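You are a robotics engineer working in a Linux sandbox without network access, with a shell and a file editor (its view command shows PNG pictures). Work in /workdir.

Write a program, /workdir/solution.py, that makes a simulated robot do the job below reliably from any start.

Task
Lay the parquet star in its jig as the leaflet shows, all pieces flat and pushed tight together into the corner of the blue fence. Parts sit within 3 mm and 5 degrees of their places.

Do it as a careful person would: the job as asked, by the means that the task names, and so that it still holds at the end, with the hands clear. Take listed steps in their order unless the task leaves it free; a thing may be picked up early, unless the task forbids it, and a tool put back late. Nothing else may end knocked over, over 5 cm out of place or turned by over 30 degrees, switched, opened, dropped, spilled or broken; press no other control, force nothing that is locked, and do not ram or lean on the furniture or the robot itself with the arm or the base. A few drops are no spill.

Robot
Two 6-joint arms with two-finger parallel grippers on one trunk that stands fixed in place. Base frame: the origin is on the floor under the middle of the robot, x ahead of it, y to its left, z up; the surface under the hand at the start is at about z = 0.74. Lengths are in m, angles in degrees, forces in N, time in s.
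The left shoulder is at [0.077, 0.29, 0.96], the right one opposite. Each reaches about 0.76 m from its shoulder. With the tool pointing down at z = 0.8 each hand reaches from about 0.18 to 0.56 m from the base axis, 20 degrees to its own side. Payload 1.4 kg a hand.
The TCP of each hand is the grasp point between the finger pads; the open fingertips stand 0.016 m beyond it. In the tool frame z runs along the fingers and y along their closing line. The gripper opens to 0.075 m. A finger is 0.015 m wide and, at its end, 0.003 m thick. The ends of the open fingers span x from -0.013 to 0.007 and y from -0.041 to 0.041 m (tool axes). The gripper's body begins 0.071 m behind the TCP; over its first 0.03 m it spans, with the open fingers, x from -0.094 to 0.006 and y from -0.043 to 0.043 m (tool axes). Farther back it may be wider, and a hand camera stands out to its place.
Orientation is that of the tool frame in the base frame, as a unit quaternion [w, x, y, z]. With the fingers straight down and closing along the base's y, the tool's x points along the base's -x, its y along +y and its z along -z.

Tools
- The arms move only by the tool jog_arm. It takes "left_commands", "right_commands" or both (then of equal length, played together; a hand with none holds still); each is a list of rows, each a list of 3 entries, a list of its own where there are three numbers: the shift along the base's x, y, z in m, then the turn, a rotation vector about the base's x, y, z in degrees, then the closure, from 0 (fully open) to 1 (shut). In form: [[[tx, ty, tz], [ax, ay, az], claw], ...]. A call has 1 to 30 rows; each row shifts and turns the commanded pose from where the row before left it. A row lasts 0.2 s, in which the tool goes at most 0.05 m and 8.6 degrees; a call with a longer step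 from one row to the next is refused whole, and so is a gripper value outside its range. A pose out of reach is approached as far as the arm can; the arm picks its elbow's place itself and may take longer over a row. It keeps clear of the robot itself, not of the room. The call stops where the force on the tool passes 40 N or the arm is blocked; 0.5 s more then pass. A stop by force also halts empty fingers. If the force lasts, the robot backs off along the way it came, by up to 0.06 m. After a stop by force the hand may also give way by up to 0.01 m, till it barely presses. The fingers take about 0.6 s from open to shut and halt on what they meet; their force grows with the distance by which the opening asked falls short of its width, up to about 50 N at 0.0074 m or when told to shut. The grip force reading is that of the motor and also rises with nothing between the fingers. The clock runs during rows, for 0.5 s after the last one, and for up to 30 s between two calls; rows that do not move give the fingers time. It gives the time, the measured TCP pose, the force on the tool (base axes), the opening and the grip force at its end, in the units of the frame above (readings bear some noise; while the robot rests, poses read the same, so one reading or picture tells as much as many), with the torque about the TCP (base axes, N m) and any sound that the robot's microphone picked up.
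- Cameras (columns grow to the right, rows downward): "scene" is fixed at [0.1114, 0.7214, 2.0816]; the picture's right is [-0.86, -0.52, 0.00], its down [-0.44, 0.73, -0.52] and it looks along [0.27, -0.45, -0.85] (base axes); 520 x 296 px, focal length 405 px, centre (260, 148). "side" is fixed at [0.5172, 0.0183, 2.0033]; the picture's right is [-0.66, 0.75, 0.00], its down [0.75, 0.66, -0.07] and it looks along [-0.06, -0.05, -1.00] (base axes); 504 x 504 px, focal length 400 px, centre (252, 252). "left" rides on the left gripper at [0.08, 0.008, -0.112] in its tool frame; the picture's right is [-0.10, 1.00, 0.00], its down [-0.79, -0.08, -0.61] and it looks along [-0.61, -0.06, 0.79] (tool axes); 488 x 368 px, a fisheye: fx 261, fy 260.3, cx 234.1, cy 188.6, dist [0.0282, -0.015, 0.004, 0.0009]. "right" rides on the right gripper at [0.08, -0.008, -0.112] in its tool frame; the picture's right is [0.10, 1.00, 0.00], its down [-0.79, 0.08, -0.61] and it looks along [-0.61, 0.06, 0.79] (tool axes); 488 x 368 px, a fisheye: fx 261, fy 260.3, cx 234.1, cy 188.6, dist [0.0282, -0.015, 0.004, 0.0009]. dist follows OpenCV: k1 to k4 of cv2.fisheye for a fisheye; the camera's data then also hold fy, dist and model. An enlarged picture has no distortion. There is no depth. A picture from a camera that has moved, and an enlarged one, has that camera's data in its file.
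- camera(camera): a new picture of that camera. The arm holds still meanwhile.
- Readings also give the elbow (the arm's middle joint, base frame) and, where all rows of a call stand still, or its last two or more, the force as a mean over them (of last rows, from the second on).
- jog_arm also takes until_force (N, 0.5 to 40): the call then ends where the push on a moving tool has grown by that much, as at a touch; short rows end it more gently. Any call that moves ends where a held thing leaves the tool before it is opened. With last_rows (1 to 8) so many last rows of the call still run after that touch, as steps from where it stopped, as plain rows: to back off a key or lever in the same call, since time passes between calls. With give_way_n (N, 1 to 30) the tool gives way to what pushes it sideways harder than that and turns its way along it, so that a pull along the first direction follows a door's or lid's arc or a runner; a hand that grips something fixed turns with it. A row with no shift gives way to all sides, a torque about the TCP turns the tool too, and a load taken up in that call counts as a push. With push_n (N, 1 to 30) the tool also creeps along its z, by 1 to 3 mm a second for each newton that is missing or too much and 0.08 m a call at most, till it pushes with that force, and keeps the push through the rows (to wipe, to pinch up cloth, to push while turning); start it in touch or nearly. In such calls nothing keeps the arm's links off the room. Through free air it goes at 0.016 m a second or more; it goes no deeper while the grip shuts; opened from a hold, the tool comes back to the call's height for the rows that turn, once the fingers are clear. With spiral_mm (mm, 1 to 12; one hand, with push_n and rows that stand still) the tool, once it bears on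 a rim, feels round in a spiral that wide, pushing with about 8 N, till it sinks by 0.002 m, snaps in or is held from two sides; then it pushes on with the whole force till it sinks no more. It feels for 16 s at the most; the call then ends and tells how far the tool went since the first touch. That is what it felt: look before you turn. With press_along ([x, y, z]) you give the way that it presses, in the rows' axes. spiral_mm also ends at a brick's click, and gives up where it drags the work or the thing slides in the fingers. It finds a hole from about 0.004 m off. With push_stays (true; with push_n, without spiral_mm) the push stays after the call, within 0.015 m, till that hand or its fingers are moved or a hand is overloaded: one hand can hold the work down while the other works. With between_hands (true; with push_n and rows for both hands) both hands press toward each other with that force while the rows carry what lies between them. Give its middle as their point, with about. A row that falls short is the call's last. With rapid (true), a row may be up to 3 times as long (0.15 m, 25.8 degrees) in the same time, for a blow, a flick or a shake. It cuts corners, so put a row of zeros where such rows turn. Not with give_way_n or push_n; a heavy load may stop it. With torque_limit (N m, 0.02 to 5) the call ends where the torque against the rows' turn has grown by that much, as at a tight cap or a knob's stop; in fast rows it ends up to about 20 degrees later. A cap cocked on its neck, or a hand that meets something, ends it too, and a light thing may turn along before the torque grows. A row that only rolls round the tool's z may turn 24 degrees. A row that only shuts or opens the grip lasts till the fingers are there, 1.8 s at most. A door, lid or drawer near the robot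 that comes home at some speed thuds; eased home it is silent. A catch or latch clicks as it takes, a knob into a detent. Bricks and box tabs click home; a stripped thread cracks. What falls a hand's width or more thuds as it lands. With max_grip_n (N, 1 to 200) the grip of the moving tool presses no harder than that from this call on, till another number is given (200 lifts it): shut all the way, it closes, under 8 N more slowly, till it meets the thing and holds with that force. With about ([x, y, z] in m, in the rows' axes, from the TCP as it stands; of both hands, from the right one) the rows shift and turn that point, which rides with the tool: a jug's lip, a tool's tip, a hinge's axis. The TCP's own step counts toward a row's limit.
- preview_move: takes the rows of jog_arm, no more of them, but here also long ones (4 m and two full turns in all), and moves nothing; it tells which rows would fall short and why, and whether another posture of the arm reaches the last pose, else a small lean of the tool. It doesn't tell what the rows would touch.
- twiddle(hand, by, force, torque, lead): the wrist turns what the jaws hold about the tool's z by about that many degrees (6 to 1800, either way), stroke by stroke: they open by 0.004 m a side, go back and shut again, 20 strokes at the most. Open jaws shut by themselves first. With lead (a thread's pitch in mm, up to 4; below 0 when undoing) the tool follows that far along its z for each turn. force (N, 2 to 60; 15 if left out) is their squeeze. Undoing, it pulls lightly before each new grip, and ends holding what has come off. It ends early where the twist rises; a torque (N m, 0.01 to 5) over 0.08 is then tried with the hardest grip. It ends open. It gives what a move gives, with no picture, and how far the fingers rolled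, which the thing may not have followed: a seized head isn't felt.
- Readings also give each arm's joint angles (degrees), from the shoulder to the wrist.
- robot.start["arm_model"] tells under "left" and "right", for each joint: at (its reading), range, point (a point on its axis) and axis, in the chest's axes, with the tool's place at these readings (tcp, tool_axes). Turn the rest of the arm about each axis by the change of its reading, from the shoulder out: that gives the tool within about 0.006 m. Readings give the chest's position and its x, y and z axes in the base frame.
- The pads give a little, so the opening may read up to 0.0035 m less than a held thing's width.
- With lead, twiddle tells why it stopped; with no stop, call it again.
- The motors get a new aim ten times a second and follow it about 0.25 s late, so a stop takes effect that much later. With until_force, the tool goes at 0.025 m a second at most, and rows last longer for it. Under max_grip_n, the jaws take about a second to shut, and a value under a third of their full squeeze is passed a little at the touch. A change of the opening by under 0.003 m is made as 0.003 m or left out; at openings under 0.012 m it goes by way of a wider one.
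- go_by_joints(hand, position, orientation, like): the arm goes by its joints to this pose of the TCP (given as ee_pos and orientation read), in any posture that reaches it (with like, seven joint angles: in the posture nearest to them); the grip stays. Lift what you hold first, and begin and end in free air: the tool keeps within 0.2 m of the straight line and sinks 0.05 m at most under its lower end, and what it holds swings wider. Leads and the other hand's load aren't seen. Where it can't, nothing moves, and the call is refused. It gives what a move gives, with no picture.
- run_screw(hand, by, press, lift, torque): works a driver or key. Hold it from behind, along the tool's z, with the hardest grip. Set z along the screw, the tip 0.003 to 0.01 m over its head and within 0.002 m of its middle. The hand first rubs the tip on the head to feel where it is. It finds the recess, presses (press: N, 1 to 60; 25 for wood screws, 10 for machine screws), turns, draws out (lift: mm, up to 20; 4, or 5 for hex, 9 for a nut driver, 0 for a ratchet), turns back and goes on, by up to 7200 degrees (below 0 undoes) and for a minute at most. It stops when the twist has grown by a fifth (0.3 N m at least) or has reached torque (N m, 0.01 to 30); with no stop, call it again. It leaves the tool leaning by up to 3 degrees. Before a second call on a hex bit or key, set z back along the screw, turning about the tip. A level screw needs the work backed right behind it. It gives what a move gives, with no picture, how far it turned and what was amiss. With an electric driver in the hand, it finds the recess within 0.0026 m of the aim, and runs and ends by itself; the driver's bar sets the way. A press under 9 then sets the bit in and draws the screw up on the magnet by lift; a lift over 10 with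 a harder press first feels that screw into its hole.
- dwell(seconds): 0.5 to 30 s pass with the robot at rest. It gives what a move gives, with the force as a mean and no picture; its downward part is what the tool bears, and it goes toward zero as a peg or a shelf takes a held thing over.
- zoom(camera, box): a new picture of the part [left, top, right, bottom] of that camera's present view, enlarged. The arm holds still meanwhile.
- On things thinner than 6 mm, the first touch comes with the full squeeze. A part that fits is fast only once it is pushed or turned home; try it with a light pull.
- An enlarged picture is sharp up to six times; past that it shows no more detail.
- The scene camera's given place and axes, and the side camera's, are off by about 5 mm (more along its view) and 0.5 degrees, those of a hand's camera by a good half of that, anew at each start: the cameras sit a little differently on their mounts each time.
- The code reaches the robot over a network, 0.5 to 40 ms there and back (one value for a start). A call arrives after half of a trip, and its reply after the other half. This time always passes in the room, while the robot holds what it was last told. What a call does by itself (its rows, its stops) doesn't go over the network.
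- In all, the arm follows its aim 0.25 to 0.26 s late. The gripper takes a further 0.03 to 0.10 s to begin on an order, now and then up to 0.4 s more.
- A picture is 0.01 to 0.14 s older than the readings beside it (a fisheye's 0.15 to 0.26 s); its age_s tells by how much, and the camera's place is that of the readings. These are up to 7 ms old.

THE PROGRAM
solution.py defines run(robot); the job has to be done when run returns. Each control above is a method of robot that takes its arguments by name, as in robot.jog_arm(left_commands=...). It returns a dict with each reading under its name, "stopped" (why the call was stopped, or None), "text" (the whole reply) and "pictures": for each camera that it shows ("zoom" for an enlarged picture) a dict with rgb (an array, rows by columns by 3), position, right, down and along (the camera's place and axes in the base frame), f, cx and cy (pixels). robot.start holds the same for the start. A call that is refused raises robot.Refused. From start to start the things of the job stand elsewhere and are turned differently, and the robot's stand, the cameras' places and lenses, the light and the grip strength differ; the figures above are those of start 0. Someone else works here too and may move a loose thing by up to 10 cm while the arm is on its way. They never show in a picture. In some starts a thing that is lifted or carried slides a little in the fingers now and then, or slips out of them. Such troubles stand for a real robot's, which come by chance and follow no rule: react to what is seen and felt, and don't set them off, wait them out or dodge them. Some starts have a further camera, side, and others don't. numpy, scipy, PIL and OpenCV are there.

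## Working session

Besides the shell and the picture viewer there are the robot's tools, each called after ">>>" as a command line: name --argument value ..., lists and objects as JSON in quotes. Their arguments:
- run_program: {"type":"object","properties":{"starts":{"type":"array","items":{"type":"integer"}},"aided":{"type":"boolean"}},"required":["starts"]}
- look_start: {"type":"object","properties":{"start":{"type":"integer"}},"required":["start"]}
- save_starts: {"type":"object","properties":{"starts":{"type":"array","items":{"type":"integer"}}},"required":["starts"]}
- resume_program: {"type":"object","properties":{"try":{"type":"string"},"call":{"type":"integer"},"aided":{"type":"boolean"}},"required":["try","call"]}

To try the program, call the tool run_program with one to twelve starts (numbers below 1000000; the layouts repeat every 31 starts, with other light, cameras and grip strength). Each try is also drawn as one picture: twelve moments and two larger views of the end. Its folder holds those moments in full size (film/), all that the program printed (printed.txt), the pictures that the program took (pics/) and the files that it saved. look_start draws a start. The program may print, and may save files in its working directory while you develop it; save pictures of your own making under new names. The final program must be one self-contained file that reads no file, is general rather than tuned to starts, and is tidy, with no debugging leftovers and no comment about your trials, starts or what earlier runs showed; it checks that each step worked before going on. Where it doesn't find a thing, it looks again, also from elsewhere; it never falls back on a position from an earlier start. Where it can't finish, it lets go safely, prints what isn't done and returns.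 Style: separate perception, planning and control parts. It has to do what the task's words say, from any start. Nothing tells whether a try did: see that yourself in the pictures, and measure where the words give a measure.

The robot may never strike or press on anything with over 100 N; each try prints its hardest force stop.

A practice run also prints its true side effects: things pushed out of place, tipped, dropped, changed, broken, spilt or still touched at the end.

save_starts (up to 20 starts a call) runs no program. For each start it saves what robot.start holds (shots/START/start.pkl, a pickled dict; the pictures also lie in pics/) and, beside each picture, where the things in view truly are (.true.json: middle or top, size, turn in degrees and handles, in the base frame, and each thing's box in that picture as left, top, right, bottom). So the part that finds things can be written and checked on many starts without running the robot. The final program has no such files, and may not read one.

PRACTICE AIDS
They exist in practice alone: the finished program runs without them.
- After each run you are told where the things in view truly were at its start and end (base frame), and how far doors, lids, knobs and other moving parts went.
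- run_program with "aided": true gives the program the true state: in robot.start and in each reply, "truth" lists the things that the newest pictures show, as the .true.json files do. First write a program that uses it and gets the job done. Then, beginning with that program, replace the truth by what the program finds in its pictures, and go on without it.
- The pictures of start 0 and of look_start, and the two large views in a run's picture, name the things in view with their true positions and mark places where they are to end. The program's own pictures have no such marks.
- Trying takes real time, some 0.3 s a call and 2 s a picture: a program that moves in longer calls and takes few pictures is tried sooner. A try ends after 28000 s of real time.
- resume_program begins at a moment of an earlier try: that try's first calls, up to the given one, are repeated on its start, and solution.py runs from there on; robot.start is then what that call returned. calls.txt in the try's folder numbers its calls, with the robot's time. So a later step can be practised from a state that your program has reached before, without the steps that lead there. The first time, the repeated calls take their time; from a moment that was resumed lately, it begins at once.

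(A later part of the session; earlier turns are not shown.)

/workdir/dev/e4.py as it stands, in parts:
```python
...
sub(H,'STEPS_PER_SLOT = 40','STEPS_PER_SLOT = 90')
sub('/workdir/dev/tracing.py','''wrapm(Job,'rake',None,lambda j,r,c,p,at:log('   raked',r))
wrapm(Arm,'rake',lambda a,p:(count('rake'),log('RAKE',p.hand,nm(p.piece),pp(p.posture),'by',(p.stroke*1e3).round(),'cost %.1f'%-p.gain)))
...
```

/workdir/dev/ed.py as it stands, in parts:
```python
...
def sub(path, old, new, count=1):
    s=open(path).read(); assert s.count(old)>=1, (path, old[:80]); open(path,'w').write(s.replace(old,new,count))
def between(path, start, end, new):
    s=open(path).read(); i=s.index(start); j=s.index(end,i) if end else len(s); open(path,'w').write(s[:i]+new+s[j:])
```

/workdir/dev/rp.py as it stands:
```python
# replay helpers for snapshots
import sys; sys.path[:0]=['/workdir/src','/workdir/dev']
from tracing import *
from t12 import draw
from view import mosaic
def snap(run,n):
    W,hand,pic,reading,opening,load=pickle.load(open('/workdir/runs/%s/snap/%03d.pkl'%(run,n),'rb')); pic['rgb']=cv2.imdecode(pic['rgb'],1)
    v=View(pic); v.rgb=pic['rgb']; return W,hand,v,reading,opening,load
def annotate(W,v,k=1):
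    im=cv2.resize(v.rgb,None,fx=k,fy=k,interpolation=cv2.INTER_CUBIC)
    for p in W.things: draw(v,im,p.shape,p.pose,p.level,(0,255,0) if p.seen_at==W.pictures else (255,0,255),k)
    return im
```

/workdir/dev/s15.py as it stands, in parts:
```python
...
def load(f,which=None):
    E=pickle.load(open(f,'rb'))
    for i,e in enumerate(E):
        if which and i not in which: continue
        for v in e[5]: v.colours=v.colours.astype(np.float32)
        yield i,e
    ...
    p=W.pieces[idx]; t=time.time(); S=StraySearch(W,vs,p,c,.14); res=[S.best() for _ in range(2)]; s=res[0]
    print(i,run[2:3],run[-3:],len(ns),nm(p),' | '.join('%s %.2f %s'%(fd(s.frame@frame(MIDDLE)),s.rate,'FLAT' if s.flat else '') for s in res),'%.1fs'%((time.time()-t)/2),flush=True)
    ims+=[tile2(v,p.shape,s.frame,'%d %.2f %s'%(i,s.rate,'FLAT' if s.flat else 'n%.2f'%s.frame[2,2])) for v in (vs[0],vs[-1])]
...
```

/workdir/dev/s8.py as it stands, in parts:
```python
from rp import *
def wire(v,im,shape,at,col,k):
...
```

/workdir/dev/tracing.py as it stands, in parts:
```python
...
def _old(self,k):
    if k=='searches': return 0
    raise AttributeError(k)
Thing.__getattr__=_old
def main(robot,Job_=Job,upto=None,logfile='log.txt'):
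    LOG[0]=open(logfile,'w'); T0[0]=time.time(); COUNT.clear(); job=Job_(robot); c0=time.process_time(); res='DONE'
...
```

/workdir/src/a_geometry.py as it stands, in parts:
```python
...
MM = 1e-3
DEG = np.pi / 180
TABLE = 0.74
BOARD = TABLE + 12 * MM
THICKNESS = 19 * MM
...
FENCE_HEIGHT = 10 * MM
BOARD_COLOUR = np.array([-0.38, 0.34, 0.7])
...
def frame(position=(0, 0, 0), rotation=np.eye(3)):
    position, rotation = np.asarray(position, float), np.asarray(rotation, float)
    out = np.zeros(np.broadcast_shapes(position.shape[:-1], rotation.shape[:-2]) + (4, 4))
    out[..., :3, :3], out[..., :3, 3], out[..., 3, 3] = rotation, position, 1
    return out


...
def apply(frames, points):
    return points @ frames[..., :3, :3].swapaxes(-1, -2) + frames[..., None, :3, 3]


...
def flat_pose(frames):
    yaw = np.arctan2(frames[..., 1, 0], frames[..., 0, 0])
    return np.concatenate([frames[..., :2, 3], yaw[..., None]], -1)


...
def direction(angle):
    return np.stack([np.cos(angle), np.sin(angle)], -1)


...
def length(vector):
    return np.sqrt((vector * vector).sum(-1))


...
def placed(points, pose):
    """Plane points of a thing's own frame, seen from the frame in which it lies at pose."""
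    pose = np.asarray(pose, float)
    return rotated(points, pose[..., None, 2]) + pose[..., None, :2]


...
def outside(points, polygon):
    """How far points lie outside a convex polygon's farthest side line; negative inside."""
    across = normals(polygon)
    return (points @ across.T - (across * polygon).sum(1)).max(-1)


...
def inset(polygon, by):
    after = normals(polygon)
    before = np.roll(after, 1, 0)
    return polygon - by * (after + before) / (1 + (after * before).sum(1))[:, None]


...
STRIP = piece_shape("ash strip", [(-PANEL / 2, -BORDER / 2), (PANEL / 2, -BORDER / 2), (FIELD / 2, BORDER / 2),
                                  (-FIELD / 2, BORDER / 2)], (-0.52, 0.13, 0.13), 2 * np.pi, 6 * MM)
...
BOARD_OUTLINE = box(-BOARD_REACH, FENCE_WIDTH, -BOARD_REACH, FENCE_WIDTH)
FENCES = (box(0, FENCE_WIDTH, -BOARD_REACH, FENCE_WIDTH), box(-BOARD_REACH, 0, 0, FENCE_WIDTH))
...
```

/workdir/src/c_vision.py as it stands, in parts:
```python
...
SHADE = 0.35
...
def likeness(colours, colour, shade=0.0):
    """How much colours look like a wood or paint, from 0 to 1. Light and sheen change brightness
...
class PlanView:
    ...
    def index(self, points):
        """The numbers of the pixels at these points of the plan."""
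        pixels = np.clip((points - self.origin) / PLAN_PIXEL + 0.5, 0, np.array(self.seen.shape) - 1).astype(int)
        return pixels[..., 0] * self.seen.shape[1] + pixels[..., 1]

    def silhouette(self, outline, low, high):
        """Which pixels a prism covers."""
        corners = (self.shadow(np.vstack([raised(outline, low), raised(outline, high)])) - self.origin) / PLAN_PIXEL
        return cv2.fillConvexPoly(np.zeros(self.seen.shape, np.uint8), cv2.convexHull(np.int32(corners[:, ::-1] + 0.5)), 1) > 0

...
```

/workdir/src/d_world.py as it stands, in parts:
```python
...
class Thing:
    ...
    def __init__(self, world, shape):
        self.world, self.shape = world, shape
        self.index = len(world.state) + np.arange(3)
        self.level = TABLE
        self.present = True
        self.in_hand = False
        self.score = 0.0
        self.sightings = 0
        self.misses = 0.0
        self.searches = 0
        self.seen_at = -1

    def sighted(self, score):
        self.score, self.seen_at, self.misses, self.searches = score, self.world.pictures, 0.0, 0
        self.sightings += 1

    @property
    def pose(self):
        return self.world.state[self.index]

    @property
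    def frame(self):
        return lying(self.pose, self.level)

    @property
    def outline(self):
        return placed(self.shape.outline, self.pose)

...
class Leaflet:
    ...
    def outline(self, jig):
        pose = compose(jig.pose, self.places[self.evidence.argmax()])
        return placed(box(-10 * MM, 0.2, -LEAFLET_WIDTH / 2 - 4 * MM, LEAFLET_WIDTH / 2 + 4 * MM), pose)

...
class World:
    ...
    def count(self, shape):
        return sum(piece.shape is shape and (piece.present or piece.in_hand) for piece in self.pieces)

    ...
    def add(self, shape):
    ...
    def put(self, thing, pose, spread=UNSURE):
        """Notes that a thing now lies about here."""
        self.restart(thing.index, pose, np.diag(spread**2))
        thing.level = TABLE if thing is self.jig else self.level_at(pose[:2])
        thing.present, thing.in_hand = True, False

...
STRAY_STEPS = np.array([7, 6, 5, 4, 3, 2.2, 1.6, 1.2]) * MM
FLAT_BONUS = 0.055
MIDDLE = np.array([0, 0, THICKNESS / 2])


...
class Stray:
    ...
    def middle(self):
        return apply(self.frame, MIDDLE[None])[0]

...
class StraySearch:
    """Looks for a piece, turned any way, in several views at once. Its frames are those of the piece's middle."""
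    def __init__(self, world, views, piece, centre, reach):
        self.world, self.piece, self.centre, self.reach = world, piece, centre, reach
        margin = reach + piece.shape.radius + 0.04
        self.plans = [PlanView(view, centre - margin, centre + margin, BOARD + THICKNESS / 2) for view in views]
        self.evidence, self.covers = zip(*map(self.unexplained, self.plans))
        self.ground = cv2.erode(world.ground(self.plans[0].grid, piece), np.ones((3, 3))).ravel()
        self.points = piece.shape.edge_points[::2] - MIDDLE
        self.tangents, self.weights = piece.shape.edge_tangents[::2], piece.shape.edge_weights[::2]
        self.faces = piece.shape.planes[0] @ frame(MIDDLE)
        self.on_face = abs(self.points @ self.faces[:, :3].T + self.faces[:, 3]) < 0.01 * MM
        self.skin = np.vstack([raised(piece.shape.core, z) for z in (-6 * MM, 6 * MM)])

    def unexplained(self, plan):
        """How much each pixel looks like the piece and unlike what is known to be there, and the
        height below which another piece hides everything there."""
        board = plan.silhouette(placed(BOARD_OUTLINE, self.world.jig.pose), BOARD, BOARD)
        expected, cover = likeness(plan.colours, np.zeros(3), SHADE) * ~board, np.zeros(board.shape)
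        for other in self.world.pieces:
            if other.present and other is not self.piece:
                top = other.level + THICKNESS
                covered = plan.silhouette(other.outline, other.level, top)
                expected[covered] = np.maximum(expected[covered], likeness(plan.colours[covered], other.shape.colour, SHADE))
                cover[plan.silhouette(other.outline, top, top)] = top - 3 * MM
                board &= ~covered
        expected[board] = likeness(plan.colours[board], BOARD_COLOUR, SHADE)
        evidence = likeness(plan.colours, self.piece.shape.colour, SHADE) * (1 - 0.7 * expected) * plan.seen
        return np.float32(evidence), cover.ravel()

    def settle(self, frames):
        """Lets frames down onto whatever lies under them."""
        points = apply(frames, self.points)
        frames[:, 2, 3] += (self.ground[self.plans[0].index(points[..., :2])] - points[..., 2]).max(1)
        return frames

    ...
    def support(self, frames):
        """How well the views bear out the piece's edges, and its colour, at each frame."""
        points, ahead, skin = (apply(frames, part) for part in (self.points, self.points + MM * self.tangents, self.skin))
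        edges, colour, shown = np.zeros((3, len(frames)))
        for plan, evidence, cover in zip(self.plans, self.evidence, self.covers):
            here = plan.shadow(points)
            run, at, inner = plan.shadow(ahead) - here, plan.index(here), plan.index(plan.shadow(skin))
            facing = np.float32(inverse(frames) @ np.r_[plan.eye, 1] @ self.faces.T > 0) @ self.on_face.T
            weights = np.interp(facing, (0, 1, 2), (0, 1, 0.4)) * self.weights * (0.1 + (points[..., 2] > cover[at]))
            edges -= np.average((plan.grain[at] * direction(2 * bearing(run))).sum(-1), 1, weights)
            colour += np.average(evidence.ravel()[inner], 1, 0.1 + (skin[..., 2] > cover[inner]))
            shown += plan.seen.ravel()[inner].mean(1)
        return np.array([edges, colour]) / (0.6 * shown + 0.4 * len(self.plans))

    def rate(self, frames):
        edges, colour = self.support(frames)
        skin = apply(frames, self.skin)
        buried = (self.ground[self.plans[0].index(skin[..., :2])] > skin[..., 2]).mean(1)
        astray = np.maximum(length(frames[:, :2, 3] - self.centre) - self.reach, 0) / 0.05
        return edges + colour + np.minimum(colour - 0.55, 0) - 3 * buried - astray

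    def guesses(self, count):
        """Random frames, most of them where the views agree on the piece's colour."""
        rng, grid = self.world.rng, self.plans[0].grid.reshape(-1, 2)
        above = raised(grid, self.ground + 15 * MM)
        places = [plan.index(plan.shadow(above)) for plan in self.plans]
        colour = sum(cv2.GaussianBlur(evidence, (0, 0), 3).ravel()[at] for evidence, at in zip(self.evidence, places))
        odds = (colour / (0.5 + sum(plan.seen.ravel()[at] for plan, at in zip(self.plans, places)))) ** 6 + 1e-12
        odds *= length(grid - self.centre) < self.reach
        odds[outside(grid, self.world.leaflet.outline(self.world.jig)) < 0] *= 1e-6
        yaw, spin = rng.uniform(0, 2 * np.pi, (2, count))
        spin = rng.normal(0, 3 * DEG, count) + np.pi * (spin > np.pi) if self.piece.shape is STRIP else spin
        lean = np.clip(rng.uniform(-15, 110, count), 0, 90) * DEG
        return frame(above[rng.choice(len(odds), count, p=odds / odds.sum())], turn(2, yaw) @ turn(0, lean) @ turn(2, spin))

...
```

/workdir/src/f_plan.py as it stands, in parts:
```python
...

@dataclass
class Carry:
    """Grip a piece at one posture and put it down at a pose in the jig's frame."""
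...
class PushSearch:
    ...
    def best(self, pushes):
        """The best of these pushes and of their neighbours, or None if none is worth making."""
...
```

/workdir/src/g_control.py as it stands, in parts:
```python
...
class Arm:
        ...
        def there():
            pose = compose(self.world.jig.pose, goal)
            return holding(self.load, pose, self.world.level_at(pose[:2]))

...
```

View /tmp/a.png

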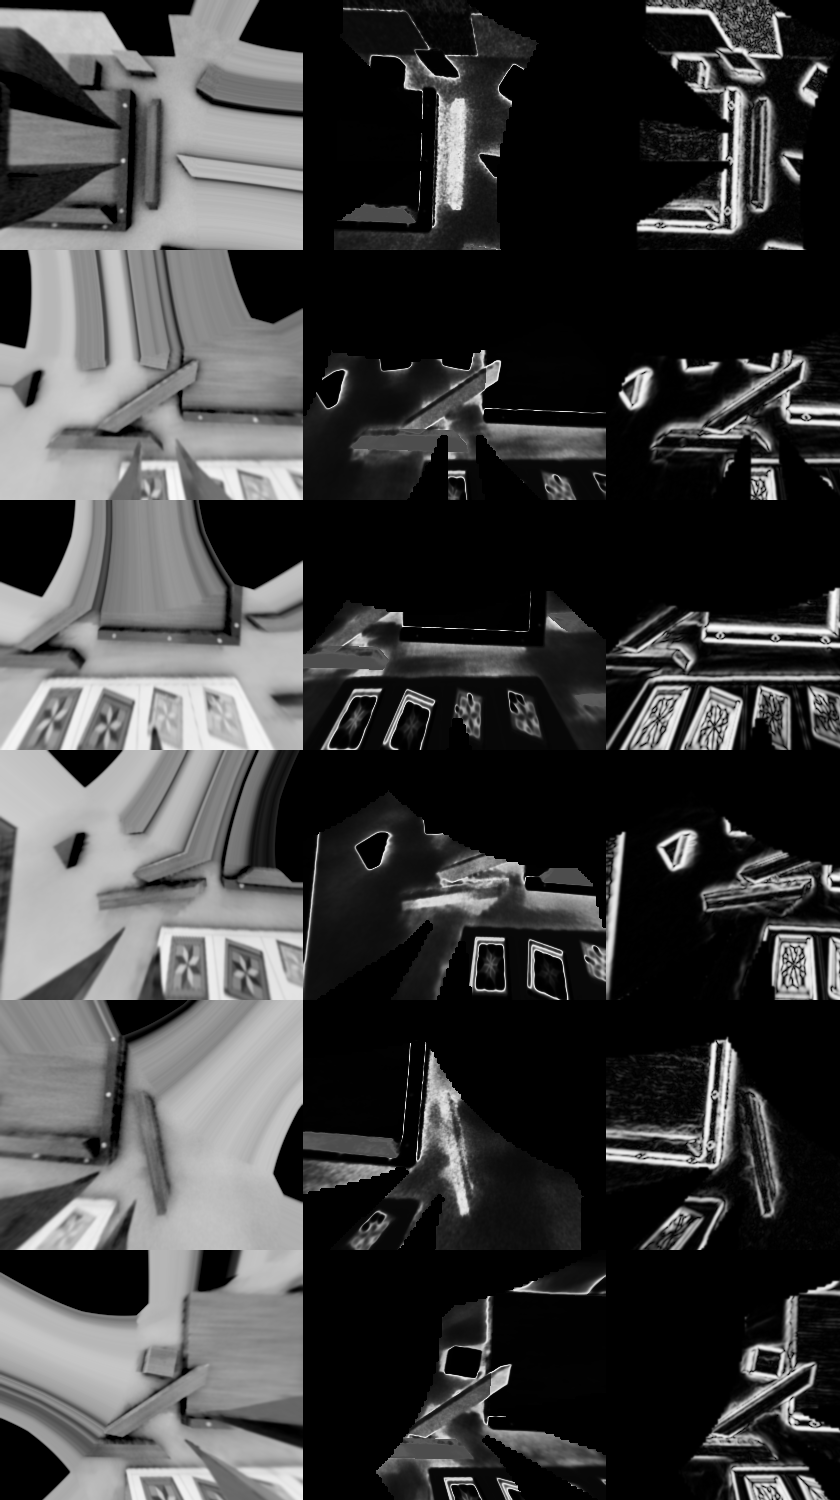

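```bash
cd /workdir/runs; for r in 037_start102 037_start106 037_start109 037_start104; do echo == $r; grep -E 'stray r|RAKE|RESCUE|stroke lag|rescued|shut|SEEK r|sought' $r/log.txt | grep -A6 -E 'RAKE.*drag' | grep -E 'RAKE|stroke|stray' | awk '/RAKE/{n=0} {n++; if(n<=3) printf "%s |", substr($0,6,75); if(n==3) print ""}' | sed 's/  */ /g' | head -14; done
```

```text
== 037_start102
RAKE right (422,-141,775 h-36 t0 r0) by [38. 24.] drag cost 1.4 | stroke lag [-0.15 1.98 -0.52] F [-4.5 -1.7 0. ] | stroke lag [-20.14 -5.54 0.65] F [-13. -3.8 3.5] |
RAKE right (430,80,765 h88 t50 r0) by [ 2. 45.] drag cost 1.1 | stroke lag [0.65 1.16 1.01] F [-2.4 -3.1 1.3] | stray r3 1 (430,70,z9 n1.00) 1.28 flat |
RAKE right (433,75,764 h45 t50 r0) by [ 2. 45.] drag cost 1.2 | stroke lag [0.05 0.1 1.36] F [-1.9 -3.2 2. ] | stray r3 1 (431,74,z16 n0.93) 1.34 |
RAKE left (436,49,762 h6 t0 r0) by [ 2. 45.] drag cost 1.2 | stroke lag [-0.79 0.04 -1.94] F [ 4.2 -2. -1.2] | stray r3 1 (426,102,z9 n1.00) 1.27 flat |
== 037_start106
RAKE right (386,-127,761 h-12 t0 r0) by [ -5. -45.] drag cost 1.1 | stroke lag [-0.18 3.71 -0.35] F [ 0.4 -0.8 -0.6] | stray r3 1 (379,-122,z16 n0.30) 1.26 |
RAKE right (386,-126,762 h83 t0 r0) by [ -5. -45.] drag cost 1.3 | stroke lag [ 5.4 22.8 4.75] F [-1.8 6.7 18.6] | stray r3 1 (394,-154,z17 n0.13) 1.25 |
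RAKE right (385,-153,762 h-15 t0 r0) by [ -5. -45.] drag cost 1.2 | stroke lag [-2.12 2.85 -0.08] F [ 2.7 0.9 -1.4] | stray r3 1 (386,-149,z20 n-0.24) 1.23 |
RAKE right (384,-150,761 h83 t0 r0) by [ -5. -45.] drag cost 1.3 | stroke lag [ 6.41 19.72 4.98] F [-0.5 7.8 19.5] | stray r3 1 (387,-185,z22 n0.30) 1.25 |
RAKE right (396,-179,762 h-1 t0 r0) by [ 5. 45.] drag cost 1.1 | stroke lag [0.22 1.33 0.68] F [-3.1 -1.7 1. ] | stray r3 1 (383,-169,z9 n1.00) 1.23 flat |
== 037_start109
== 037_start104
RAKE right (629,-318,769 h3 t36 r0) by [45. 2.] drag cost 1.5 | stroke lag [3.44 2.96 3.58] F [-7.9 -0.6 0.7] | stray r13 1 (624,-373,z18 n0.59) 0.86 |
RAKE left (638,319,766 h22 t36 r0) by [ 40. -21.] drag cost 1.5 | stroke lag [-0.69 -3.36 0.86] F [0.3 0.5 1. ] | stray r2 1 (628,312,z18 n0.10) 1.09 |
RAKE left (638,312,765 h-27 t36 r0) by [ 40. -21.] drag cost 1.5 | stroke lag [-0.6 -3.28 -0.16] F [-5.7 0.4 0.4] | stray r2 1 (629,312,z16 n-0.08) 1.07 |
RAKE left (634,308,767 h-59 t50 r0) by [ 40. -21.] drag cost 1.6 | stroke lag [-1.25 -2.56 2.63] F [1.5 0.9 1.9] | stray r2 1 (627,315,z18 n-0.08) 1.09 |
RAKE left (635,318,766 h42 t50 r0) by [ 40. -20.] drag cost 1.8 | stroke lag [ 0.22 -2.67 1.52] F [1.8 0.4 0.5] | stray r2 1 (627,316,z19 n0.07) 1.11 |
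RAKE left (636,316,766 h2 t50 r0) by [ 40. -20.] drag cost 1.8 | stroke lag [ 0.81 -2.22 1.82] F [-5.2 0.4 1.1] | stray r2 1 (627,314,z17 n0.12) 1.06 |
RAKE left (634,314,768 h-38 t50 r0) by [ 39. -22.] drag cost 2.4 | stroke lag [-0.5 -2.93 0.94] F [-4.3 -0.7 0. ] | stray r2 1 (628,314,z17 n-0.08) 1.06 |
RAKE left (634,313,766 h1 t36 r0) by [ 41. -19.] drag cost 3.0 | stroke lag [ 0.56 -2.69 2.51] F [-6.3 -0.3 1.2] | stray r2 1 (623,321,z28 n-0.10) 1.07 |
RAKE left (634,312,768 h-19 t50 r0) by [ 41. -19.] drag cost 3.4 | stroke lag [ 1.22 -1.43 2.22] F [-4.4 -0.4 1.1] | stray r2 1 (624,312,z19 n0.11) 1.13 |
RAKE left (610,144,774 h24 t36 r0) by [-4. 45.] drag cost 1.4 | stroke lag [-1.86 -0.8 -1.32] F [ 4.1 -1.5 -0.9] | stray r2 1 (494,90,z21 n0.68) 1.04 |
RAKE left (608,133,765 h3 t36 r0) by [ 8. -44.] drag cost 1.4 | stroke lag [ 1.16 -2.54 1.98] F [-5.7 2.9 0.5] | stray r2 1 (620,136,z26 n0.40) 1.15 |
RAKE left (610,132,766 h-37 t36 r0) by [ 7. -44.] drag cost 1.5 | stroke lag [ 0.65 -1.98 1.16] F [-2.4 1.3 1.6] | stray r2 1 (624,130,z17 n0.49) 1.07 |
RAKE left (609,128,767 h-79 t50 r0) by [ 8. -44.] drag cost 1.6 | stroke lag [-1.52 -1.82 1.37] F [0.2 0.5 0.4] | stray r2 1 (623,129,z18 n0.47) 1.13 |
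RAKE left (613,144,769 h44 t50 r0) by [-7. 44.] drag cost 1.8 | stroke lag [-1.15 0.03 -1.28] F [ 4.2 -2.5 -1.3] | stray r2 1 (602,135,z19 n0.20) 1.05 |
```

```bash
cd /workdir/dev; cat ed.py; cat s11.py; rm -rf src_v3; cp -r ../src src_v3; cat > s17.py <<'E'
# rates of true strays and of phantoms
from s15 import *
mode=sys.argv[1]
if mode=='pos':
    for f,which in (('/tmp/ep3.pkl',[0,1,2,5,6,7,9,10,11,12,14,15,21,22,24,25,27,28,33,34,40,41,42,45,47,51]),):
        for i,(run,ns,idx,c,W,vs) in load(f,which):
            p=W.pieces[idx]; s=StraySearch(W,vs,p,c,.14).best()
            print(i,len(ns),'%s %.2f %s'%(fd(s.frame@frame(MIDDLE)),s.rate,'FLAT' if s.flat else ''),end=' | ' if i%3 else '\n',flush=True)
elif mode=='neg':
    R=[]
    for i,(run,ns,idx,c,W,vs) in load('/tmp/ep3.pkl',[16,17,18,19,20,54,55,56,57]):
        s=StraySearch(W,vs,W.pieces[idx],c,.14).best(); print(i,len(ns),'%s %.2f %s'%(fd(s.frame@frame(MIDDLE)),s.rate,'FLAT' if s.flat else ''),flush=True)
    for f in ('/tmp/ep2.pkl',):
        for i,(run,ns,idx,c,W,vs) in load(f):
            if W.pieces[idx].shape is STRIP or W.count(STRIP)<4 or i%2: continue
            p=W.add(STRIP); W.put(p,np.r_[c,0]); p.present=False
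            s=StraySearch(W,vs,p,c,.14).best(); R.append((len(ns),round(float(s.rate),2)))
    print(sorted(R,key=lambda r:-r[1]))
else:
    for f in ('/tmp/ep1.pkl','/tmp/ep2.pkl'):
        for i,(run,ns,idx,c,W,vs) in load(f):
            p=W.pieces[idx]
            if p.shape is STRIP: continue
            s=StraySearch(W,vs,p,c,.14).best()
            print(f[-5],i,len(ns),nm(p),'%s %.2f %s'%(fd(s.frame@frame(MIDDLE)),s.rate,'FLAT' if s.flat else ''),flush=True)
E
(python s17.py pos > /tmp/pos0.txt; python s17.py neg > /tmp/neg0.txt) & python s17.py oth > /tmp/oth0.txt; wait; cat /tmp/pos0.txt; echo; cat /tmp/neg0.txt; wc -l /tmp/oth0.txt
```

```text
A,B,C,D,E,F,G,H=['/workdir/src/'+n for n in 'a_geometry.py b_robot.py c_vision.py d_world.py e_slide.py f_plan.py g_control.py h_job.py'.split()]
def sub(path, old, new, count=1):
    s=open(path).read(); assert s.count(old)>=1, (path, old[:80]); open(path,'w').write(s.replace(old,new,count))
def between(path, start, end, new):
    s=open(path).read(); i=s.index(start); j=s.index(end,i) if end else len(s); open(path,'w').write(s[:i]+new+s[j:])
# audits of flat pieces and phantoms, on ordinary runs
from s8 import *
import re
LOG[0]=open('/dev/null','w'); rng=np.random.default_rng(0)
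for run in sys.argv[1:]:
    cur=None; eps=[]; last=None
    for l in open('/workdir/runs/%s/log.txt'%run):
        m=re.search(r'(CARRY|PUSH|DRAG) \w+ \w(\d+)',l)
        if m: cur=int(m[2])
        m=re.search(r'pic (\d+)',l)
        if m: last=int(m[1])
        if re.search('carried True|pushed',l): eps.append((cur,last))
    low=0; D=[]; PH=[]
    for k,(idx,n) in enumerate(eps):
        W,hand,v,reading,opening,load=snap(run,n); W.observe(hand,v,reading,opening,load); p=W.pieces[idx]
        if p.present and p.score<CLEAR_SCORE:
            st=StraySearch(W,[v],p,p.pose[:2],.03).best(); low+=1
            if not st.flat: D.append('%d:%s %.2f %.2f %s'%(n,nm(p),p.score,st.rate,fd(st.frame@frame(MIDDLE))))
    print(run,len(eps),'audits',low,D,flush=True)
0 5 (549,-389,z16 n0.12) 1.24 
1 2 (550,-388,z15 n0.07) 1.51  | 2 1 (421,-142,z27 n-0.03) 1.65  | 5 5 (459,-34,z32 n0.02) 1.42  | 6 2 (458,-34,z33 n-0.06) 1.47 
7 1 (374,-96,z27 n0.11) 1.55  | 9 4 (420,78,z17 n-0.09) 1.21 
10 2 (420,74,z9 n1.00) 1.26 FLAT | 11 4 (431,77,z16 n-0.15) 1.18  | 12 3 (426,105,z14 n0.01) 1.20 
14 4 (423,112,z14 n-0.00) 1.16  | 15 5 (568,-278,z21 n0.89) 0.79 
21 5 (602,-343,z9 n1.00) 0.76 FLAT
22 2 (622,-391,z25 n0.58) 0.95  | 24 5 (631,316,z16 n0.05) 1.10 
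25 2 (630,318,z18 n0.06) 1.04  | 27 5 (595,135,z17 n0.19) 1.00 
28 2 (602,135,z17 n0.17) 1.00  | 33 3 (613,133,z17 n0.09) 1.23 
34 2 (613,130,z14 n0.00) 1.29  | 40 5 (396,-128,z16 n-0.15) 1.25  | 41 2 (383,-132,z16 n0.27) 1.23  | 42 3 (383,-130,z18 n0.27) 1.23 
45 5 (541,-456,z19 n0.48) 1.32 
47 5 (453,-37,z33 n-0.05) 1.40  | 51 5 (564,-283,z17 n1.00) 0.81 

16 2 (626,-151,z22 n-0.57) 0.87 
17 5 (632,-91,z20 n0.58) 1.03 
18 2 (630,-86,z21 n0.59) 1.15 
19 5 (633,-94,z18 n0.59) 0.92 
20 5 (628,-107,z20 n0.54) 1.01 
54 5 (399,-42,z41 n1.00) 1.42 
55 5 (315,-52,z21 n-0.27) 1.23 
56 5 (316,-59,z21 n0.26) 1.20 
57 5 (315,-55,z23 n0.13) 1.17 
[(1, 1.19), (1, 1.16), (5, 1.13), (5, 1.01), (1, 1.0), (5, 0.78), (5, 0.68), (5, 0.67), (1, 0.58), (2, 0.57), (5, 0.43), (5, 0.4), (5, 0.38), (5, 0.29), (5, 0.29)]
47 /tmp/oth0.txt
```

```bash
cd /workdir/dev; cat > /tmp/e1.py <<'E'
from ed import *
sub(D,'''        self.evidence, self.covers = zip(*map(self.unexplained, self.plans))
        self.ground = cv2.erode(world.ground(self.plans[0].grid, piece), np.ones((3, 3))).ravel()
''','''        self.evidence, self.grains, self.covers = zip(*map(self.unexplained, self.plans))
        ground = world.ground(self.plans[0].grid, piece)
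        self.ground, self.props = (morph(ground, np.ones((3, 3))).ravel() for morph in (cv2.erode, cv2.dilate))
''')
between(D,'    def unexplained(self, plan):','    def settle(','''    def unexplained(self, plan):
        """How much each pixel looks like the piece and unlike what is known to be there, its edge unless
        that is a known thing's, and the height below which another piece hides everything there."""
        jig = self.world.jig
        board = plan.silhouette(placed(BOARD_OUTLINE, jig.pose), BOARD, BOARD)
        expected, cover = likeness(plan.colours * TABLE_STRICTNESS, np.zeros(3), SHADE) * ~board, np.zeros(board.shape)
        for other in self.world.pieces:
            if other.present and other is not self.piece:
                top = other.level + THICKNESS
                covered = plan.silhouette(other.outline, other.level, top)
                expected[covered] = np.maximum(expected[covered], likeness(plan.colours[covered], other.shape.colour, SHADE))
                cover[plan.silhouette(other.outline, top, top)] = top - 3 * MM
                board &= ~covered
        expected[board] = likeness(plan.colours[board], BOARD_COLOUR, SHADE)
        evidence = likeness(plan.colours, self.piece.shape.colour, SHADE) * (1 - 0.7 * expected) * plan.seen
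        known = plan.silhouette(self.world.leaflet.outline(jig), TABLE, BOARD)
        for fence in FENCES:
            known |= plan.silhouette(placed(inset(fence, -3 * MM), jig.pose), TABLE, BOARD + FENCE_HEIGHT)
        return np.float32(evidence), plan.grain * np.float32(1 - 0.6 * known.reshape(-1, 1)), cover.ravel()

''')
sub(D,'for plan, evidence, cover in zip(self.plans, self.evidence, self.covers):','for plan, evidence, grain, cover in zip(self.plans, self.evidence, self.grains, self.covers):')
sub(D,'plan.grain[at] * direction','grain[at] * direction')
sub(D,'''    def rate(self, frames):
        edges, colour = self.support(frames)
''','''    def wobble(self, frames):
        """From 0 to 1, how far each frame is from resting on all sides of the piece's middle."""
        points = apply(frames, self.points)
        clearance = np.maximum(points[..., 2:] - self.props[self.plans[0].index(points[..., :2]), None], 0)
        ways = direction(flat_pose(frames)[:, 2:] + np.arange(8) * np.pi / 4)
        footing = ((points[..., :2] - frames[:, None, :2, 3]) @ ways.swapaxes(1, 2) - 2 * clearance).max(1).min(1)
        return np.clip(1 - footing / (7 * MM), 0, 1)

    def rate(self, frames):
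        edges, colour = self.support(frames)
''')
sub(D,'- 3 * buried - astray','- 3 * buried - astray - 0.15 * self.wobble(frames)')
sub(D,'FLAT_BONUS = 0.055\n','FLAT_BONUS = 0.055\nTABLE_STRICTNESS = np.float32([2, 0.6, 0.6])\n')
E
python - < /tmp/e1.py; (python s17.py pos > /tmp/pos1.txt; python s17.py neg > /tmp/neg1.txt) & python s17.py oth > /tmp/oth1.txt; wait; cat /tmp/pos1.txt; echo; cat /tmp/neg1.txt; paste /tmp/oth0.txt /tmp/oth1.txt | awk -F'\t' '{split($2,a," "); printf "%-48s %s\n",$1,substr($2,index($2,"("))}'
```

```text
0 5 (552,-375,z9 n1.00) 1.30 FLAT
1 2 (549,-390,z15 n0.03) 1.59  | 2 1 (425,-149,z26 n-0.02) 1.65  | 5 5 (458,-34,z33 n0.04) 1.38  | 6 2 (459,-32,z34 n-0.10) 1.39 
7 1 (374,-96,z27 n0.09) 1.55  | 9 4 (425,75,z9 n1.00) 1.25 FLAT
10 2 (420,74,z9 n1.00) 1.33 FLAT | 11 4 (434,75,z9 n1.00) 1.23 FLAT | 12 3 (429,104,z9 n1.00) 1.22 FLAT
14 4 (424,111,z16 n-0.00) 1.22  | 15 5 (569,-281,z16 n1.00) 1.03 
21 5 (618,-390,z15 n-0.03) 0.96 
22 2 (617,-392,z17 n0.01) 1.08  | 24 5 (628,312,z18 n0.05) 1.30 
25 2 (629,314,z17 n-0.06) 1.28  | 27 5 (596,134,z15 n0.10) 1.16 
28 2 (601,135,z16 n0.10) 1.20  | 33 3 (615,136,z20 n0.06) 1.35 
34 2 (614,132,z15 n0.06) 1.47  | 40 5 (396,-129,z16 n0.09) 1.37  | 41 2 (384,-132,z19 n0.14) 1.36  | 42 3 (382,-129,z16 n0.14) 1.35 
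45 5 (537,-449,z16 n0.11) 1.42 
47 5 (453,-37,z32 n0.05) 1.37  | 51 5 (564,-284,z17 n1.00) 1.13 

16 2 (629,-291,z23 n0.63) 0.63 
17 5 (553,-222,z25 n0.01) 0.37 
18 2 (631,-179,z20 n0.59) 0.44 
19 5 (632,-191,z18 n0.68) 0.27 
20 5 (627,-195,z19 n0.55) 0.33 
54 5 (398,-41,z41 n1.00) 1.39 
55 5 (311,-59,z20 n0.12) 1.26 
56 5 (311,-58,z21 n0.13) 1.23 
57 5 (312,-49,z17 n0.98) 1.21 
[(1, 0.94), (1, 0.81), (5, 0.78), (5, 0.71), (1, 0.67), (1, 0.66), (5, 0.65), (5, 0.63), (2, 0.61), (5, 0.59), (5, 0.43), (5, 0.36), (5, 0.29), (5, 0.25), (5, 0.24)]
1 6 5 t17 (485,-249,z30 n-0.00) 1.62             (485,-248,z30 n-0.01) 1.62 
1 7 2 t17 (509,-261,z23 n0.93) 1.81              (509,-261,z23 n0.93) 1.76 
1 8 1 t17 (506,-285,z9 n1.00) 1.84 FLAT          (505,-285,z9 n1.00) 1.84 FLAT
1 9 5 m0 (453,75,z19 n0.00) 1.72                 (453,73,z20 n0.05) 1.64 
1 10 1 m0 (477,75,z9 n1.00) 1.76 FLAT            (477,75,z9 n1.00) 1.69 FLAT
1 11 5 m5 (255,-10,z22 n-0.01) 1.75              (254,-10,z21 n0.03) 1.69 
1 12 2 m5 (239,12,z20 n-0.01) 1.79               (241,12,z20 n-0.07) 1.75 
1 13 3 m5 (218,30,z9 n1.00) 1.34 FLAT            (218,30,z9 n1.00) 1.32 FLAT
1 14 5 t17 (476,-304,z9 n1.00) 0.95 FLAT         (476,-304,z9 n1.00) 0.96 FLAT
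1 18 4 s10 (488,-53,z44 n1.00) 1.40              (487,-54,z44 n0.99) 1.40 
1 19 1 s10 (436,-79,z21 n1.00) 1.63 FLAT         (436,-79,z21 n1.00) 1.63 FLAT
1 20 5 w9 (468,104,z20 n-0.01) 1.48              (471,103,z20 n0.03) 1.44 
1 21 2 w9 (468,86,z38 n0.27) 1.75                (450,88,z20 n0.13) 1.47 
1 22 5 w9 (446,121,z19 n0.82) 1.12               (445,122,z20 n0.80) 1.12 
1 23 2 m3 (426,-92,z21 n1.00) 1.49 FLAT          (426,-91,z21 n1.00) 1.49 FLAT
1 24 3 t0 (394,-67,z21 n1.00) 1.80 FLAT          (394,-67,z21 n1.00) 1.80 FLAT
2 0 5 s1 (550,249,z9 n1.00) 1.50 FLAT            (550,249,z9 n1.00) 1.50 FLAT
2 1 4 s0 (509,208,z30 n0.99) 1.77                (552,249,z9 n1.00) 1.60 FLAT
2 2 5 t13 (578,-146,z17 n0.90) 1.83              (578,-146,z17 n0.89) 1.83 
2 3 2 t13 (567,-144,z17 n0.92) 1.83              (567,-144,z18 n0.92) 1.82 
2 4 1 t13 (563,-155,z9 n1.00) 1.85 FLAT          (563,-155,z9 n1.00) 1.85 FLAT
2 5 5 w6 (478,97,z31 n0.01) 1.42                 (479,98,z32 n-0.01) 1.40 
2 6 5 w6 (468,105,z33 n0.69) 1.38                (470,106,z32 n0.70) 1.38 
2 7 2 w10 (470,259,z9 n1.00) 1.28 FLAT           (470,259,z9 n1.00) 1.28 FLAT
2 8 5 w10 (466,260,z17 n0.91) 1.40               (466,261,z13 n0.98) 1.35 
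2 9 5 w11 (469,72,z21 n1.00) 1.31 FLAT           (469,71,z21 n1.00) 1.31 FLAT
2 10 2 w11 (469,50,z21 n1.00) 1.49 FLAT          (469,50,z21 n1.00) 1.49 FLAT
2 11 5 w10 (464,259,z18 n0.88) 1.55              (463,260,z17 n0.90) 1.47 
2 12 5 w11 (468,48,z21 n1.00) 1.26 FLAT          (479,87,z31 n-0.01) 1.31 
2 13 5 w10 (466,261,z16 n0.96) 1.58              (467,260,z15 n0.96) 1.57 
2 14 5 w7 (449,203,z34 n0.97) 1.54               (449,202,z35 n0.98) 1.41 
2 15 2 w7 (412,242,z25 n-0.00) 1.71              (411,240,z20 n-0.00) 1.68 
2 16 1 w7 (390,261,z9 n1.00) 1.65 FLAT           (390,261,z9 n1.00) 1.66 FLAT
2 17 5 m8 (397,175,z41 n1.00) 1.54               (396,174,z40 n0.99) 1.36 
2 18 1 m8 (326,118,z21 n1.00) 1.53 FLAT          (326,118,z21 n1.00) 1.51 FLAT
2 19 5 s5 (436,191,z35 n0.94) 1.75               (436,191,z36 n0.93) 1.60 
2 20 5 s5 (433,225,z21 n0.93) 1.67               (435,225,z9 n1.00) 1.47 FLAT
2 21 2 s5 (432,225,z21 n0.94) 1.76               (433,225,z9 n1.00) 1.57 FLAT
2 22 5 s5 (450,238,z9 n1.00) 1.69 FLAT           (451,238,z9 n1.00) 1.67 FLAT
2 23 3 s11 (478,-5,z31 n0.94) 1.39               (479,-5,z32 n0.92) 1.39 
2 24 1 s11 (467,-0,z21 n1.00) 1.52 FLAT          (467,-0,z21 n1.00) 1.52 FLAT
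2 25 5 w3 (561,143,z42 n1.00) 1.46               (561,143,z41 n1.00) 1.35 
2 26 5 w3 (559,144,z41 n1.00) 1.44               (559,144,z42 n1.00) 1.32 
2 27 5 w3 (559,143,z42 n1.00) 1.47               (561,143,z42 n1.00) 1.34 
2 28 5 w3 (559,144,z42 n1.00) 1.20               (559,143,z44 n0.99) 1.10 
2 29 5 w3 (561,142,z41 n1.00) 1.31               (561,143,z41 n1.00) 1.15 
2 30 5 w3 (561,143,z41 n1.00) 1.40               (561,143,z41 n1.00) 1.26 
```

```bash
cd /workdir/dev; cat > /tmp/e2.py <<'E'
from ed import *
between(D,'    def wobble(self, frames):','    def guesses(','''    def implausibility(self, frames):
        """A cost for frames that are buried, balance on an edge, gainsay the fingers, or were seen to in vain."""
        index = self.plans[0].index
        skin, props = apply(frames, self.skin), self.props[index(apply(frames, self.points)[..., :2])]
        buried = (self.ground[index(skin[..., :2])] > skin[..., 2]).mean(1)
        lean = np.arccos(np.minimum(-frames[:, 2, :3] @ self.faces[:, :3].T, 1).max(1))
        cost = 3 * buried + 0.15 * np.minimum(lean / (10 * DEG), 1) * (np.ptp(props, axis=1) == 0)
        if self.piece.felt_standing is not None:
            cost += 0.3 * (stands(frames) != self.piece.felt_standing)
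        for outline in self.piece.seen_to:
            cost += 0.08 * (outside(frames[:, :2, 3], outline) < 10 * MM)
        return cost + np.maximum(length(frames[:, :2, 3] - self.centre) - self.reach, 0) / 0.05

    def rate(self, frames):
        edges, colour = self.support(frames)
        return edges + colour + np.minimum(colour - 0.55, 0) - self.implausibility(frames)

''')
sub(D,'''    @property
    def standing(self):
        return abs(self.frame[2, 2]) < 0.5
''','''    @property
    def standing(self):
        return stands(self.frame)
''')
sub(D,'''@dataclass
class Stray:''','''def stands(frames):
    """Whether pieces at these frames stand on an edge."""
    return abs(frames[..., 2, 2]) < 0.5


@dataclass
class Stray:''')
sub(D,'''        self.seen_at = -1

''','''        self.seen_at = -1
        self.felt_standing = None
        self.seen_to = []

''')
sub('/workdir/dev/tracing.py',"    if k=='searches': return 0\n","    if k=='searches': return 0\n    if k=='felt_standing': return None\n    if k=='seen_to': self.seen_to=[]; return self.seen_to\n")
E
python - < /tmp/e2.py; (python s17.py pos > /tmp/pos1.txt; python s17.py neg > /tmp/neg1.txt) & python s17.py oth > /tmp/oth1.txt; wait; cat /tmp/pos1.txt; echo; cat /tmp/neg1.txt; paste /tmp/oth0.txt /tmp/oth1.txt | awk -F'\t' '{split($2,a," "); printf "%-48s %s\n",$1,substr($2,index($2,"("))}' | grep -vE 'FLAT.*FLAT'
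```

```text
0 5 (553,-373,z9 n1.00) 1.30 FLAT
1 2 (550,-390,z14 n0.00) 1.59  | 2 1 (421,-142,z26 n0.00) 1.65  | 5 5 (460,-33,z33 n-0.01) 1.38  | 6 2 (458,-33,z33 n0.04) 1.38 
7 1 (374,-96,z27 n0.11) 1.54  | 9 4 (425,75,z9 n1.00) 1.25 FLAT
10 2 (420,74,z9 n1.00) 1.33 FLAT | 11 4 (434,75,z9 n1.00) 1.23 FLAT | 12 3 (431,106,z9 n1.00) 1.22 FLAT
14 4 (423,111,z14 n-0.00) 1.21  | 15 5 (569,-281,z17 n1.00) 1.03 
21 5 (619,-391,z14 n0.00) 0.95 
22 2 (619,-391,z14 n0.00) 1.08  | 24 5 (631,312,z14 n-0.00) 1.28 
25 2 (630,312,z15 n-0.00) 1.25  | 27 5 (599,131,z14 n0.00) 1.13 
28 2 (589,129,z9 n1.00) 1.10 FLAT | 33 3 (615,132,z15 n0.02) 1.32 
34 2 (612,130,z14 n0.00) 1.45  | 40 5 (397,-130,z14 n0.00) 1.32  | 41 2 (397,-132,z9 n1.00) 1.29 FLAT | 42 3 (390,-130,z9 n1.00) 1.26 FLAT
45 5 (538,-446,z14 n0.00) 1.38 
47 5 (449,-40,z36 n0.83) 1.25  | 51 5 (564,-283,z17 n1.00) 1.13 

16 2 (630,-286,z21 n0.64) 0.66 
17 5 (621,-205,z24 n0.67) 0.42 
18 2 (633,-83,z18 n0.59) 0.52 
19 5 (634,-95,z19 n0.60) 0.39 
20 5 (631,-111,z18 n0.54) 0.46 
54 5 (398,-41,z41 n1.00) 1.39 
55 5 (315,-52,z21 n0.26) 1.28 
56 5 (314,-54,z28 n0.21) 1.24 
57 5 (314,-57,z23 n-0.13) 1.22 
[(1, 0.97), (1, 0.81), (5, 0.78), (5, 0.78), (1, 0.76), (5, 0.75), (5, 0.73), (1, 0.72), (2, 0.68), (5, 0.66), (5, 0.6), (5, 0.31), (5, 0.3), (5, 0.28), (5, 0.25)]
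1 6 5 t17 (485,-249,z30 n-0.00) 1.62             (485,-248,z30 n-0.00) 1.62 
1 7 2 t17 (509,-261,z23 n0.93) 1.81              (509,-260,z23 n0.93) 1.76 
1 9 5 m0 (453,75,z19 n0.00) 1.72                 (454,73,z20 n0.06) 1.64 
1 11 5 m5 (255,-10,z22 n-0.01) 1.75              (254,-10,z20 n0.03) 1.69 
1 12 2 m5 (239,12,z20 n-0.01) 1.79               (239,12,z19 n0.00) 1.76 
1 18 4 s10 (488,-53,z44 n1.00) 1.40              (487,-54,z44 n0.99) 1.40 
1 20 5 w9 (468,104,z20 n-0.01) 1.48              (469,104,z20 n0.05) 1.45 
1 21 2 w9 (468,86,z38 n0.27) 1.75                (465,85,z27 n0.21) 1.48 
1 22 5 w9 (446,121,z19 n0.82) 1.12               (444,123,z22 n0.79) 1.11 
2 1 4 s0 (509,208,z30 n0.99) 1.77                (552,250,z9 n1.00) 1.60 FLAT
2 2 5 t13 (578,-146,z17 n0.90) 1.83              (578,-146,z18 n0.90) 1.83 
2 3 2 t13 (567,-144,z17 n0.92) 1.83              (567,-144,z18 n0.92) 1.82 
2 5 5 w6 (478,97,z31 n0.01) 1.42                 (480,98,z31 n-0.02) 1.40 
2 6 5 w6 (468,105,z33 n0.69) 1.38                (470,106,z33 n0.69) 1.38 
2 8 5 w10 (466,260,z17 n0.91) 1.40               (465,262,z9 n1.00) 1.28 FLAT
2 11 5 w10 (464,259,z18 n0.88) 1.55              (464,263,z9 n1.00) 1.39 FLAT
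2 13 5 w10 (466,261,z16 n0.96) 1.58              (466,260,z16 n0.96) 1.57 
2 14 5 w7 (449,203,z34 n0.97) 1.54               (450,202,z35 n0.97) 1.42 
2 15 2 w7 (412,242,z25 n-0.00) 1.71              (412,240,z22 n0.01) 1.67 
2 17 5 m8 (397,175,z41 n1.00) 1.54               (396,175,z41 n1.00) 1.37 
2 19 5 s5 (436,191,z35 n0.94) 1.75               (436,190,z35 n0.94) 1.60 
2 20 5 s5 (433,225,z21 n0.93) 1.67               (435,225,z9 n1.00) 1.47 FLAT
2 21 2 s5 (432,225,z21 n0.94) 1.76               (433,225,z9 n1.00) 1.57 FLAT
2 23 3 s11 (478,-5,z31 n0.94) 1.39               (479,-5,z31 n0.94) 1.39 
2 25 5 w3 (561,143,z42 n1.00) 1.46               (562,143,z41 n1.00) 1.35 
2 26 5 w3 (559,144,z41 n1.00) 1.44               (561,144,z41 n1.00) 1.32 
2 27 5 w3 (559,143,z42 n1.00) 1.47               (559,143,z42 n1.00) 1.34 
2 28 5 w3 (559,144,z42 n1.00) 1.20               (559,143,z44 n0.99) 1.10 
2 29 5 w3 (561,142,z41 n1.00) 1.31               (561,142,z41 n1.00) 1.14 
2 30 5 w3 (561,143,z41 n1.00) 1.40               (561,143,z42 n1.00) 1.26 
```

```bash
cd /workdir/dev; cat > /tmp/e3.py <<'E'
from ed import *
between(D,'    def unexplained(self, plan):','    def settle(','''    def unexplained(self, plan):
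        """How much each pixel looks like the piece and unlike what is known to be there, and the
        height below which another piece hides everything there."""
        board = plan.silhouette(placed(BOARD_OUTLINE, self.world.jig.pose), BOARD, BOARD)
        expected, cover = likeness(plan.colours * TABLE_STRICTNESS, np.zeros(3), SHADE) * ~board, np.zeros(board.shape)
        for other in self.world.pieces:
            if other.present and other is not self.piece:
                top = other.level + THICKNESS
                covered = plan.silhouette(other.outline, other.level, top)
                expected[covered] = np.maximum(expected[covered], likeness(plan.colours[covered], other.shape.colour, SHADE))
                cover[plan.silhouette(other.outline, top, top)] = top - 3 * MM
                board &= ~covered
        expected[board] = likeness(plan.colours[board], BOARD_COLOUR, SHADE)
        evidence = likeness(plan.colours, self.piece.shape.colour, SHADE) * (1 - 0.7 * expected) * plan.seen
        return np.float32(evidence), cover.ravel()

    def own_grain(self, plan):
        """A plan's edges. Those of fence and leaflet count less for a strip, as the shade between them looks like one."""
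        jig = self.world.jig
        known = plan.silhouette(self.world.leaflet.outline(jig), TABLE, BOARD)
        for fence in FENCES:
            known |= plan.silhouette(placed(inset(fence, -3 * MM), jig.pose), TABLE, BOARD + FENCE_HEIGHT)
        return plan.grain * np.float32(1 - 0.6 * (self.piece.shape is STRIP) * known.reshape(-1, 1))

''')
sub(D,'''        self.evidence, self.grains, self.covers = zip(*map(self.unexplained, self.plans))
''','''        self.evidence, self.covers = zip(*map(self.unexplained, self.plans))
        self.grains = [self.own_grain(plan) for plan in self.plans]
''')
E
python - < /tmp/e3.py; python s17.py oth > /tmp/oth1.txt & python s11.py 034_start102 034_start104 034_start107 034_start110; wait; paste /tmp/oth0.txt /tmp/oth1.txt | awk -F'\t' '{split($2,a," "); printf "%-48s %s\n",$1,substr($2,index($2,"("))}' | grep -E 'FLAT' | grep -vE 'FLAT.*FLAT'
```

```text
034_start102 69 audits 17 ['164:r2 0.76 1.36 (318,-108,z36 n-0.30)', '169:r3 0.69 1.39 (410,-214,z38 n0.63)', '170:r3 0.71 1.39 (406,-212,z40 n0.60)', '176:r3 0.61 1.42 (409,-209,z43 n0.66)']
034_start104 61 audits 25 []
034_start107 53 audits 6 ['112:w18 0.77 1.55 (394,17,z42 n0.83)']
034_start110 67 audits 27 ['123:r14 0.79 1.11 (466,155,z35 n0.73)', '156:r13 0.68 1.17 (369,50,z25 n0.97)', '158:r2 0.79 1.34 (475,-54,z33 n0.58)', '162:r2 0.74 1.35 (479,-53,z34 n0.60)', '170:r2 0.79 1.34 (467,-49,z41 n-0.56)']
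2 8 5 w10 (466,260,z17 n0.91) 1.40               (465,262,z9 n1.00) 1.28 FLAT
2 11 5 w10 (464,259,z18 n0.88) 1.55              (464,263,z9 n1.00) 1.39 FLAT
```

```bash
cd /workdir/dev; sed -i 's/cost = 3 \* buried + 0.15 \* np.minimum/cost = 3 * buried + 0.07 * np.minimum/' ../src/d_world.py; sed 's#/workdir/src#/workdir/dev/src_v3#' rp.py > rp_old.py; sed 's/from rp import/from rp_old import/' s8.py > s8_old.py; sed 's/from s8 import/from s8_old import/' s11.py > s11_old.py; python s11_old.py 034_start102 034_start104 034_start107 034_start110 > /tmp/o.txt & python s17.py oth > /tmp/oth1.txt; wait; cat /tmp/o.txt;  paste /tmp/oth0.txt /tmp/oth1.txt | awk -F'\t' '{split($2,a," "); printf "%-48s %s\n",$1,substr($2,index($2,"("))}' | grep -E 'FLAT' | grep -vE 'FLAT.*FLAT'
```

```text
034_start102 69 audits 17 ['164:r2 0.76 1.40 (319,-108,z34 n-0.24)', '169:r3 0.69 1.43 (409,-209,z44 n0.63)', '170:r3 0.71 1.42 (415,-206,z48 n-0.60)', '176:r3 0.61 1.43 (411,-211,z39 n0.63)']
034_start104 61 audits 25 []
034_start107 53 audits 6 ['112:w18 0.77 1.54 (395,17,z39 n0.87)']
034_start110 67 audits 27 ['89:w4 0.70 1.37 (428,66,z53 n0.08)', '123:r14 0.79 1.52 (472,159,z33 n0.73)', '156:r13 0.68 1.21 (369,50,z25 n0.98)', '158:r2 0.79 1.40 (467,-51,z39 n-0.61)', '162:r2 0.74 1.38 (469,-52,z35 n0.64)', '170:r2 0.79 1.40 (466,-52,z38 n0.59)']
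2 8 5 w10 (466,260,z17 n0.91) 1.40               (465,262,z9 n1.00) 1.28 FLAT
```

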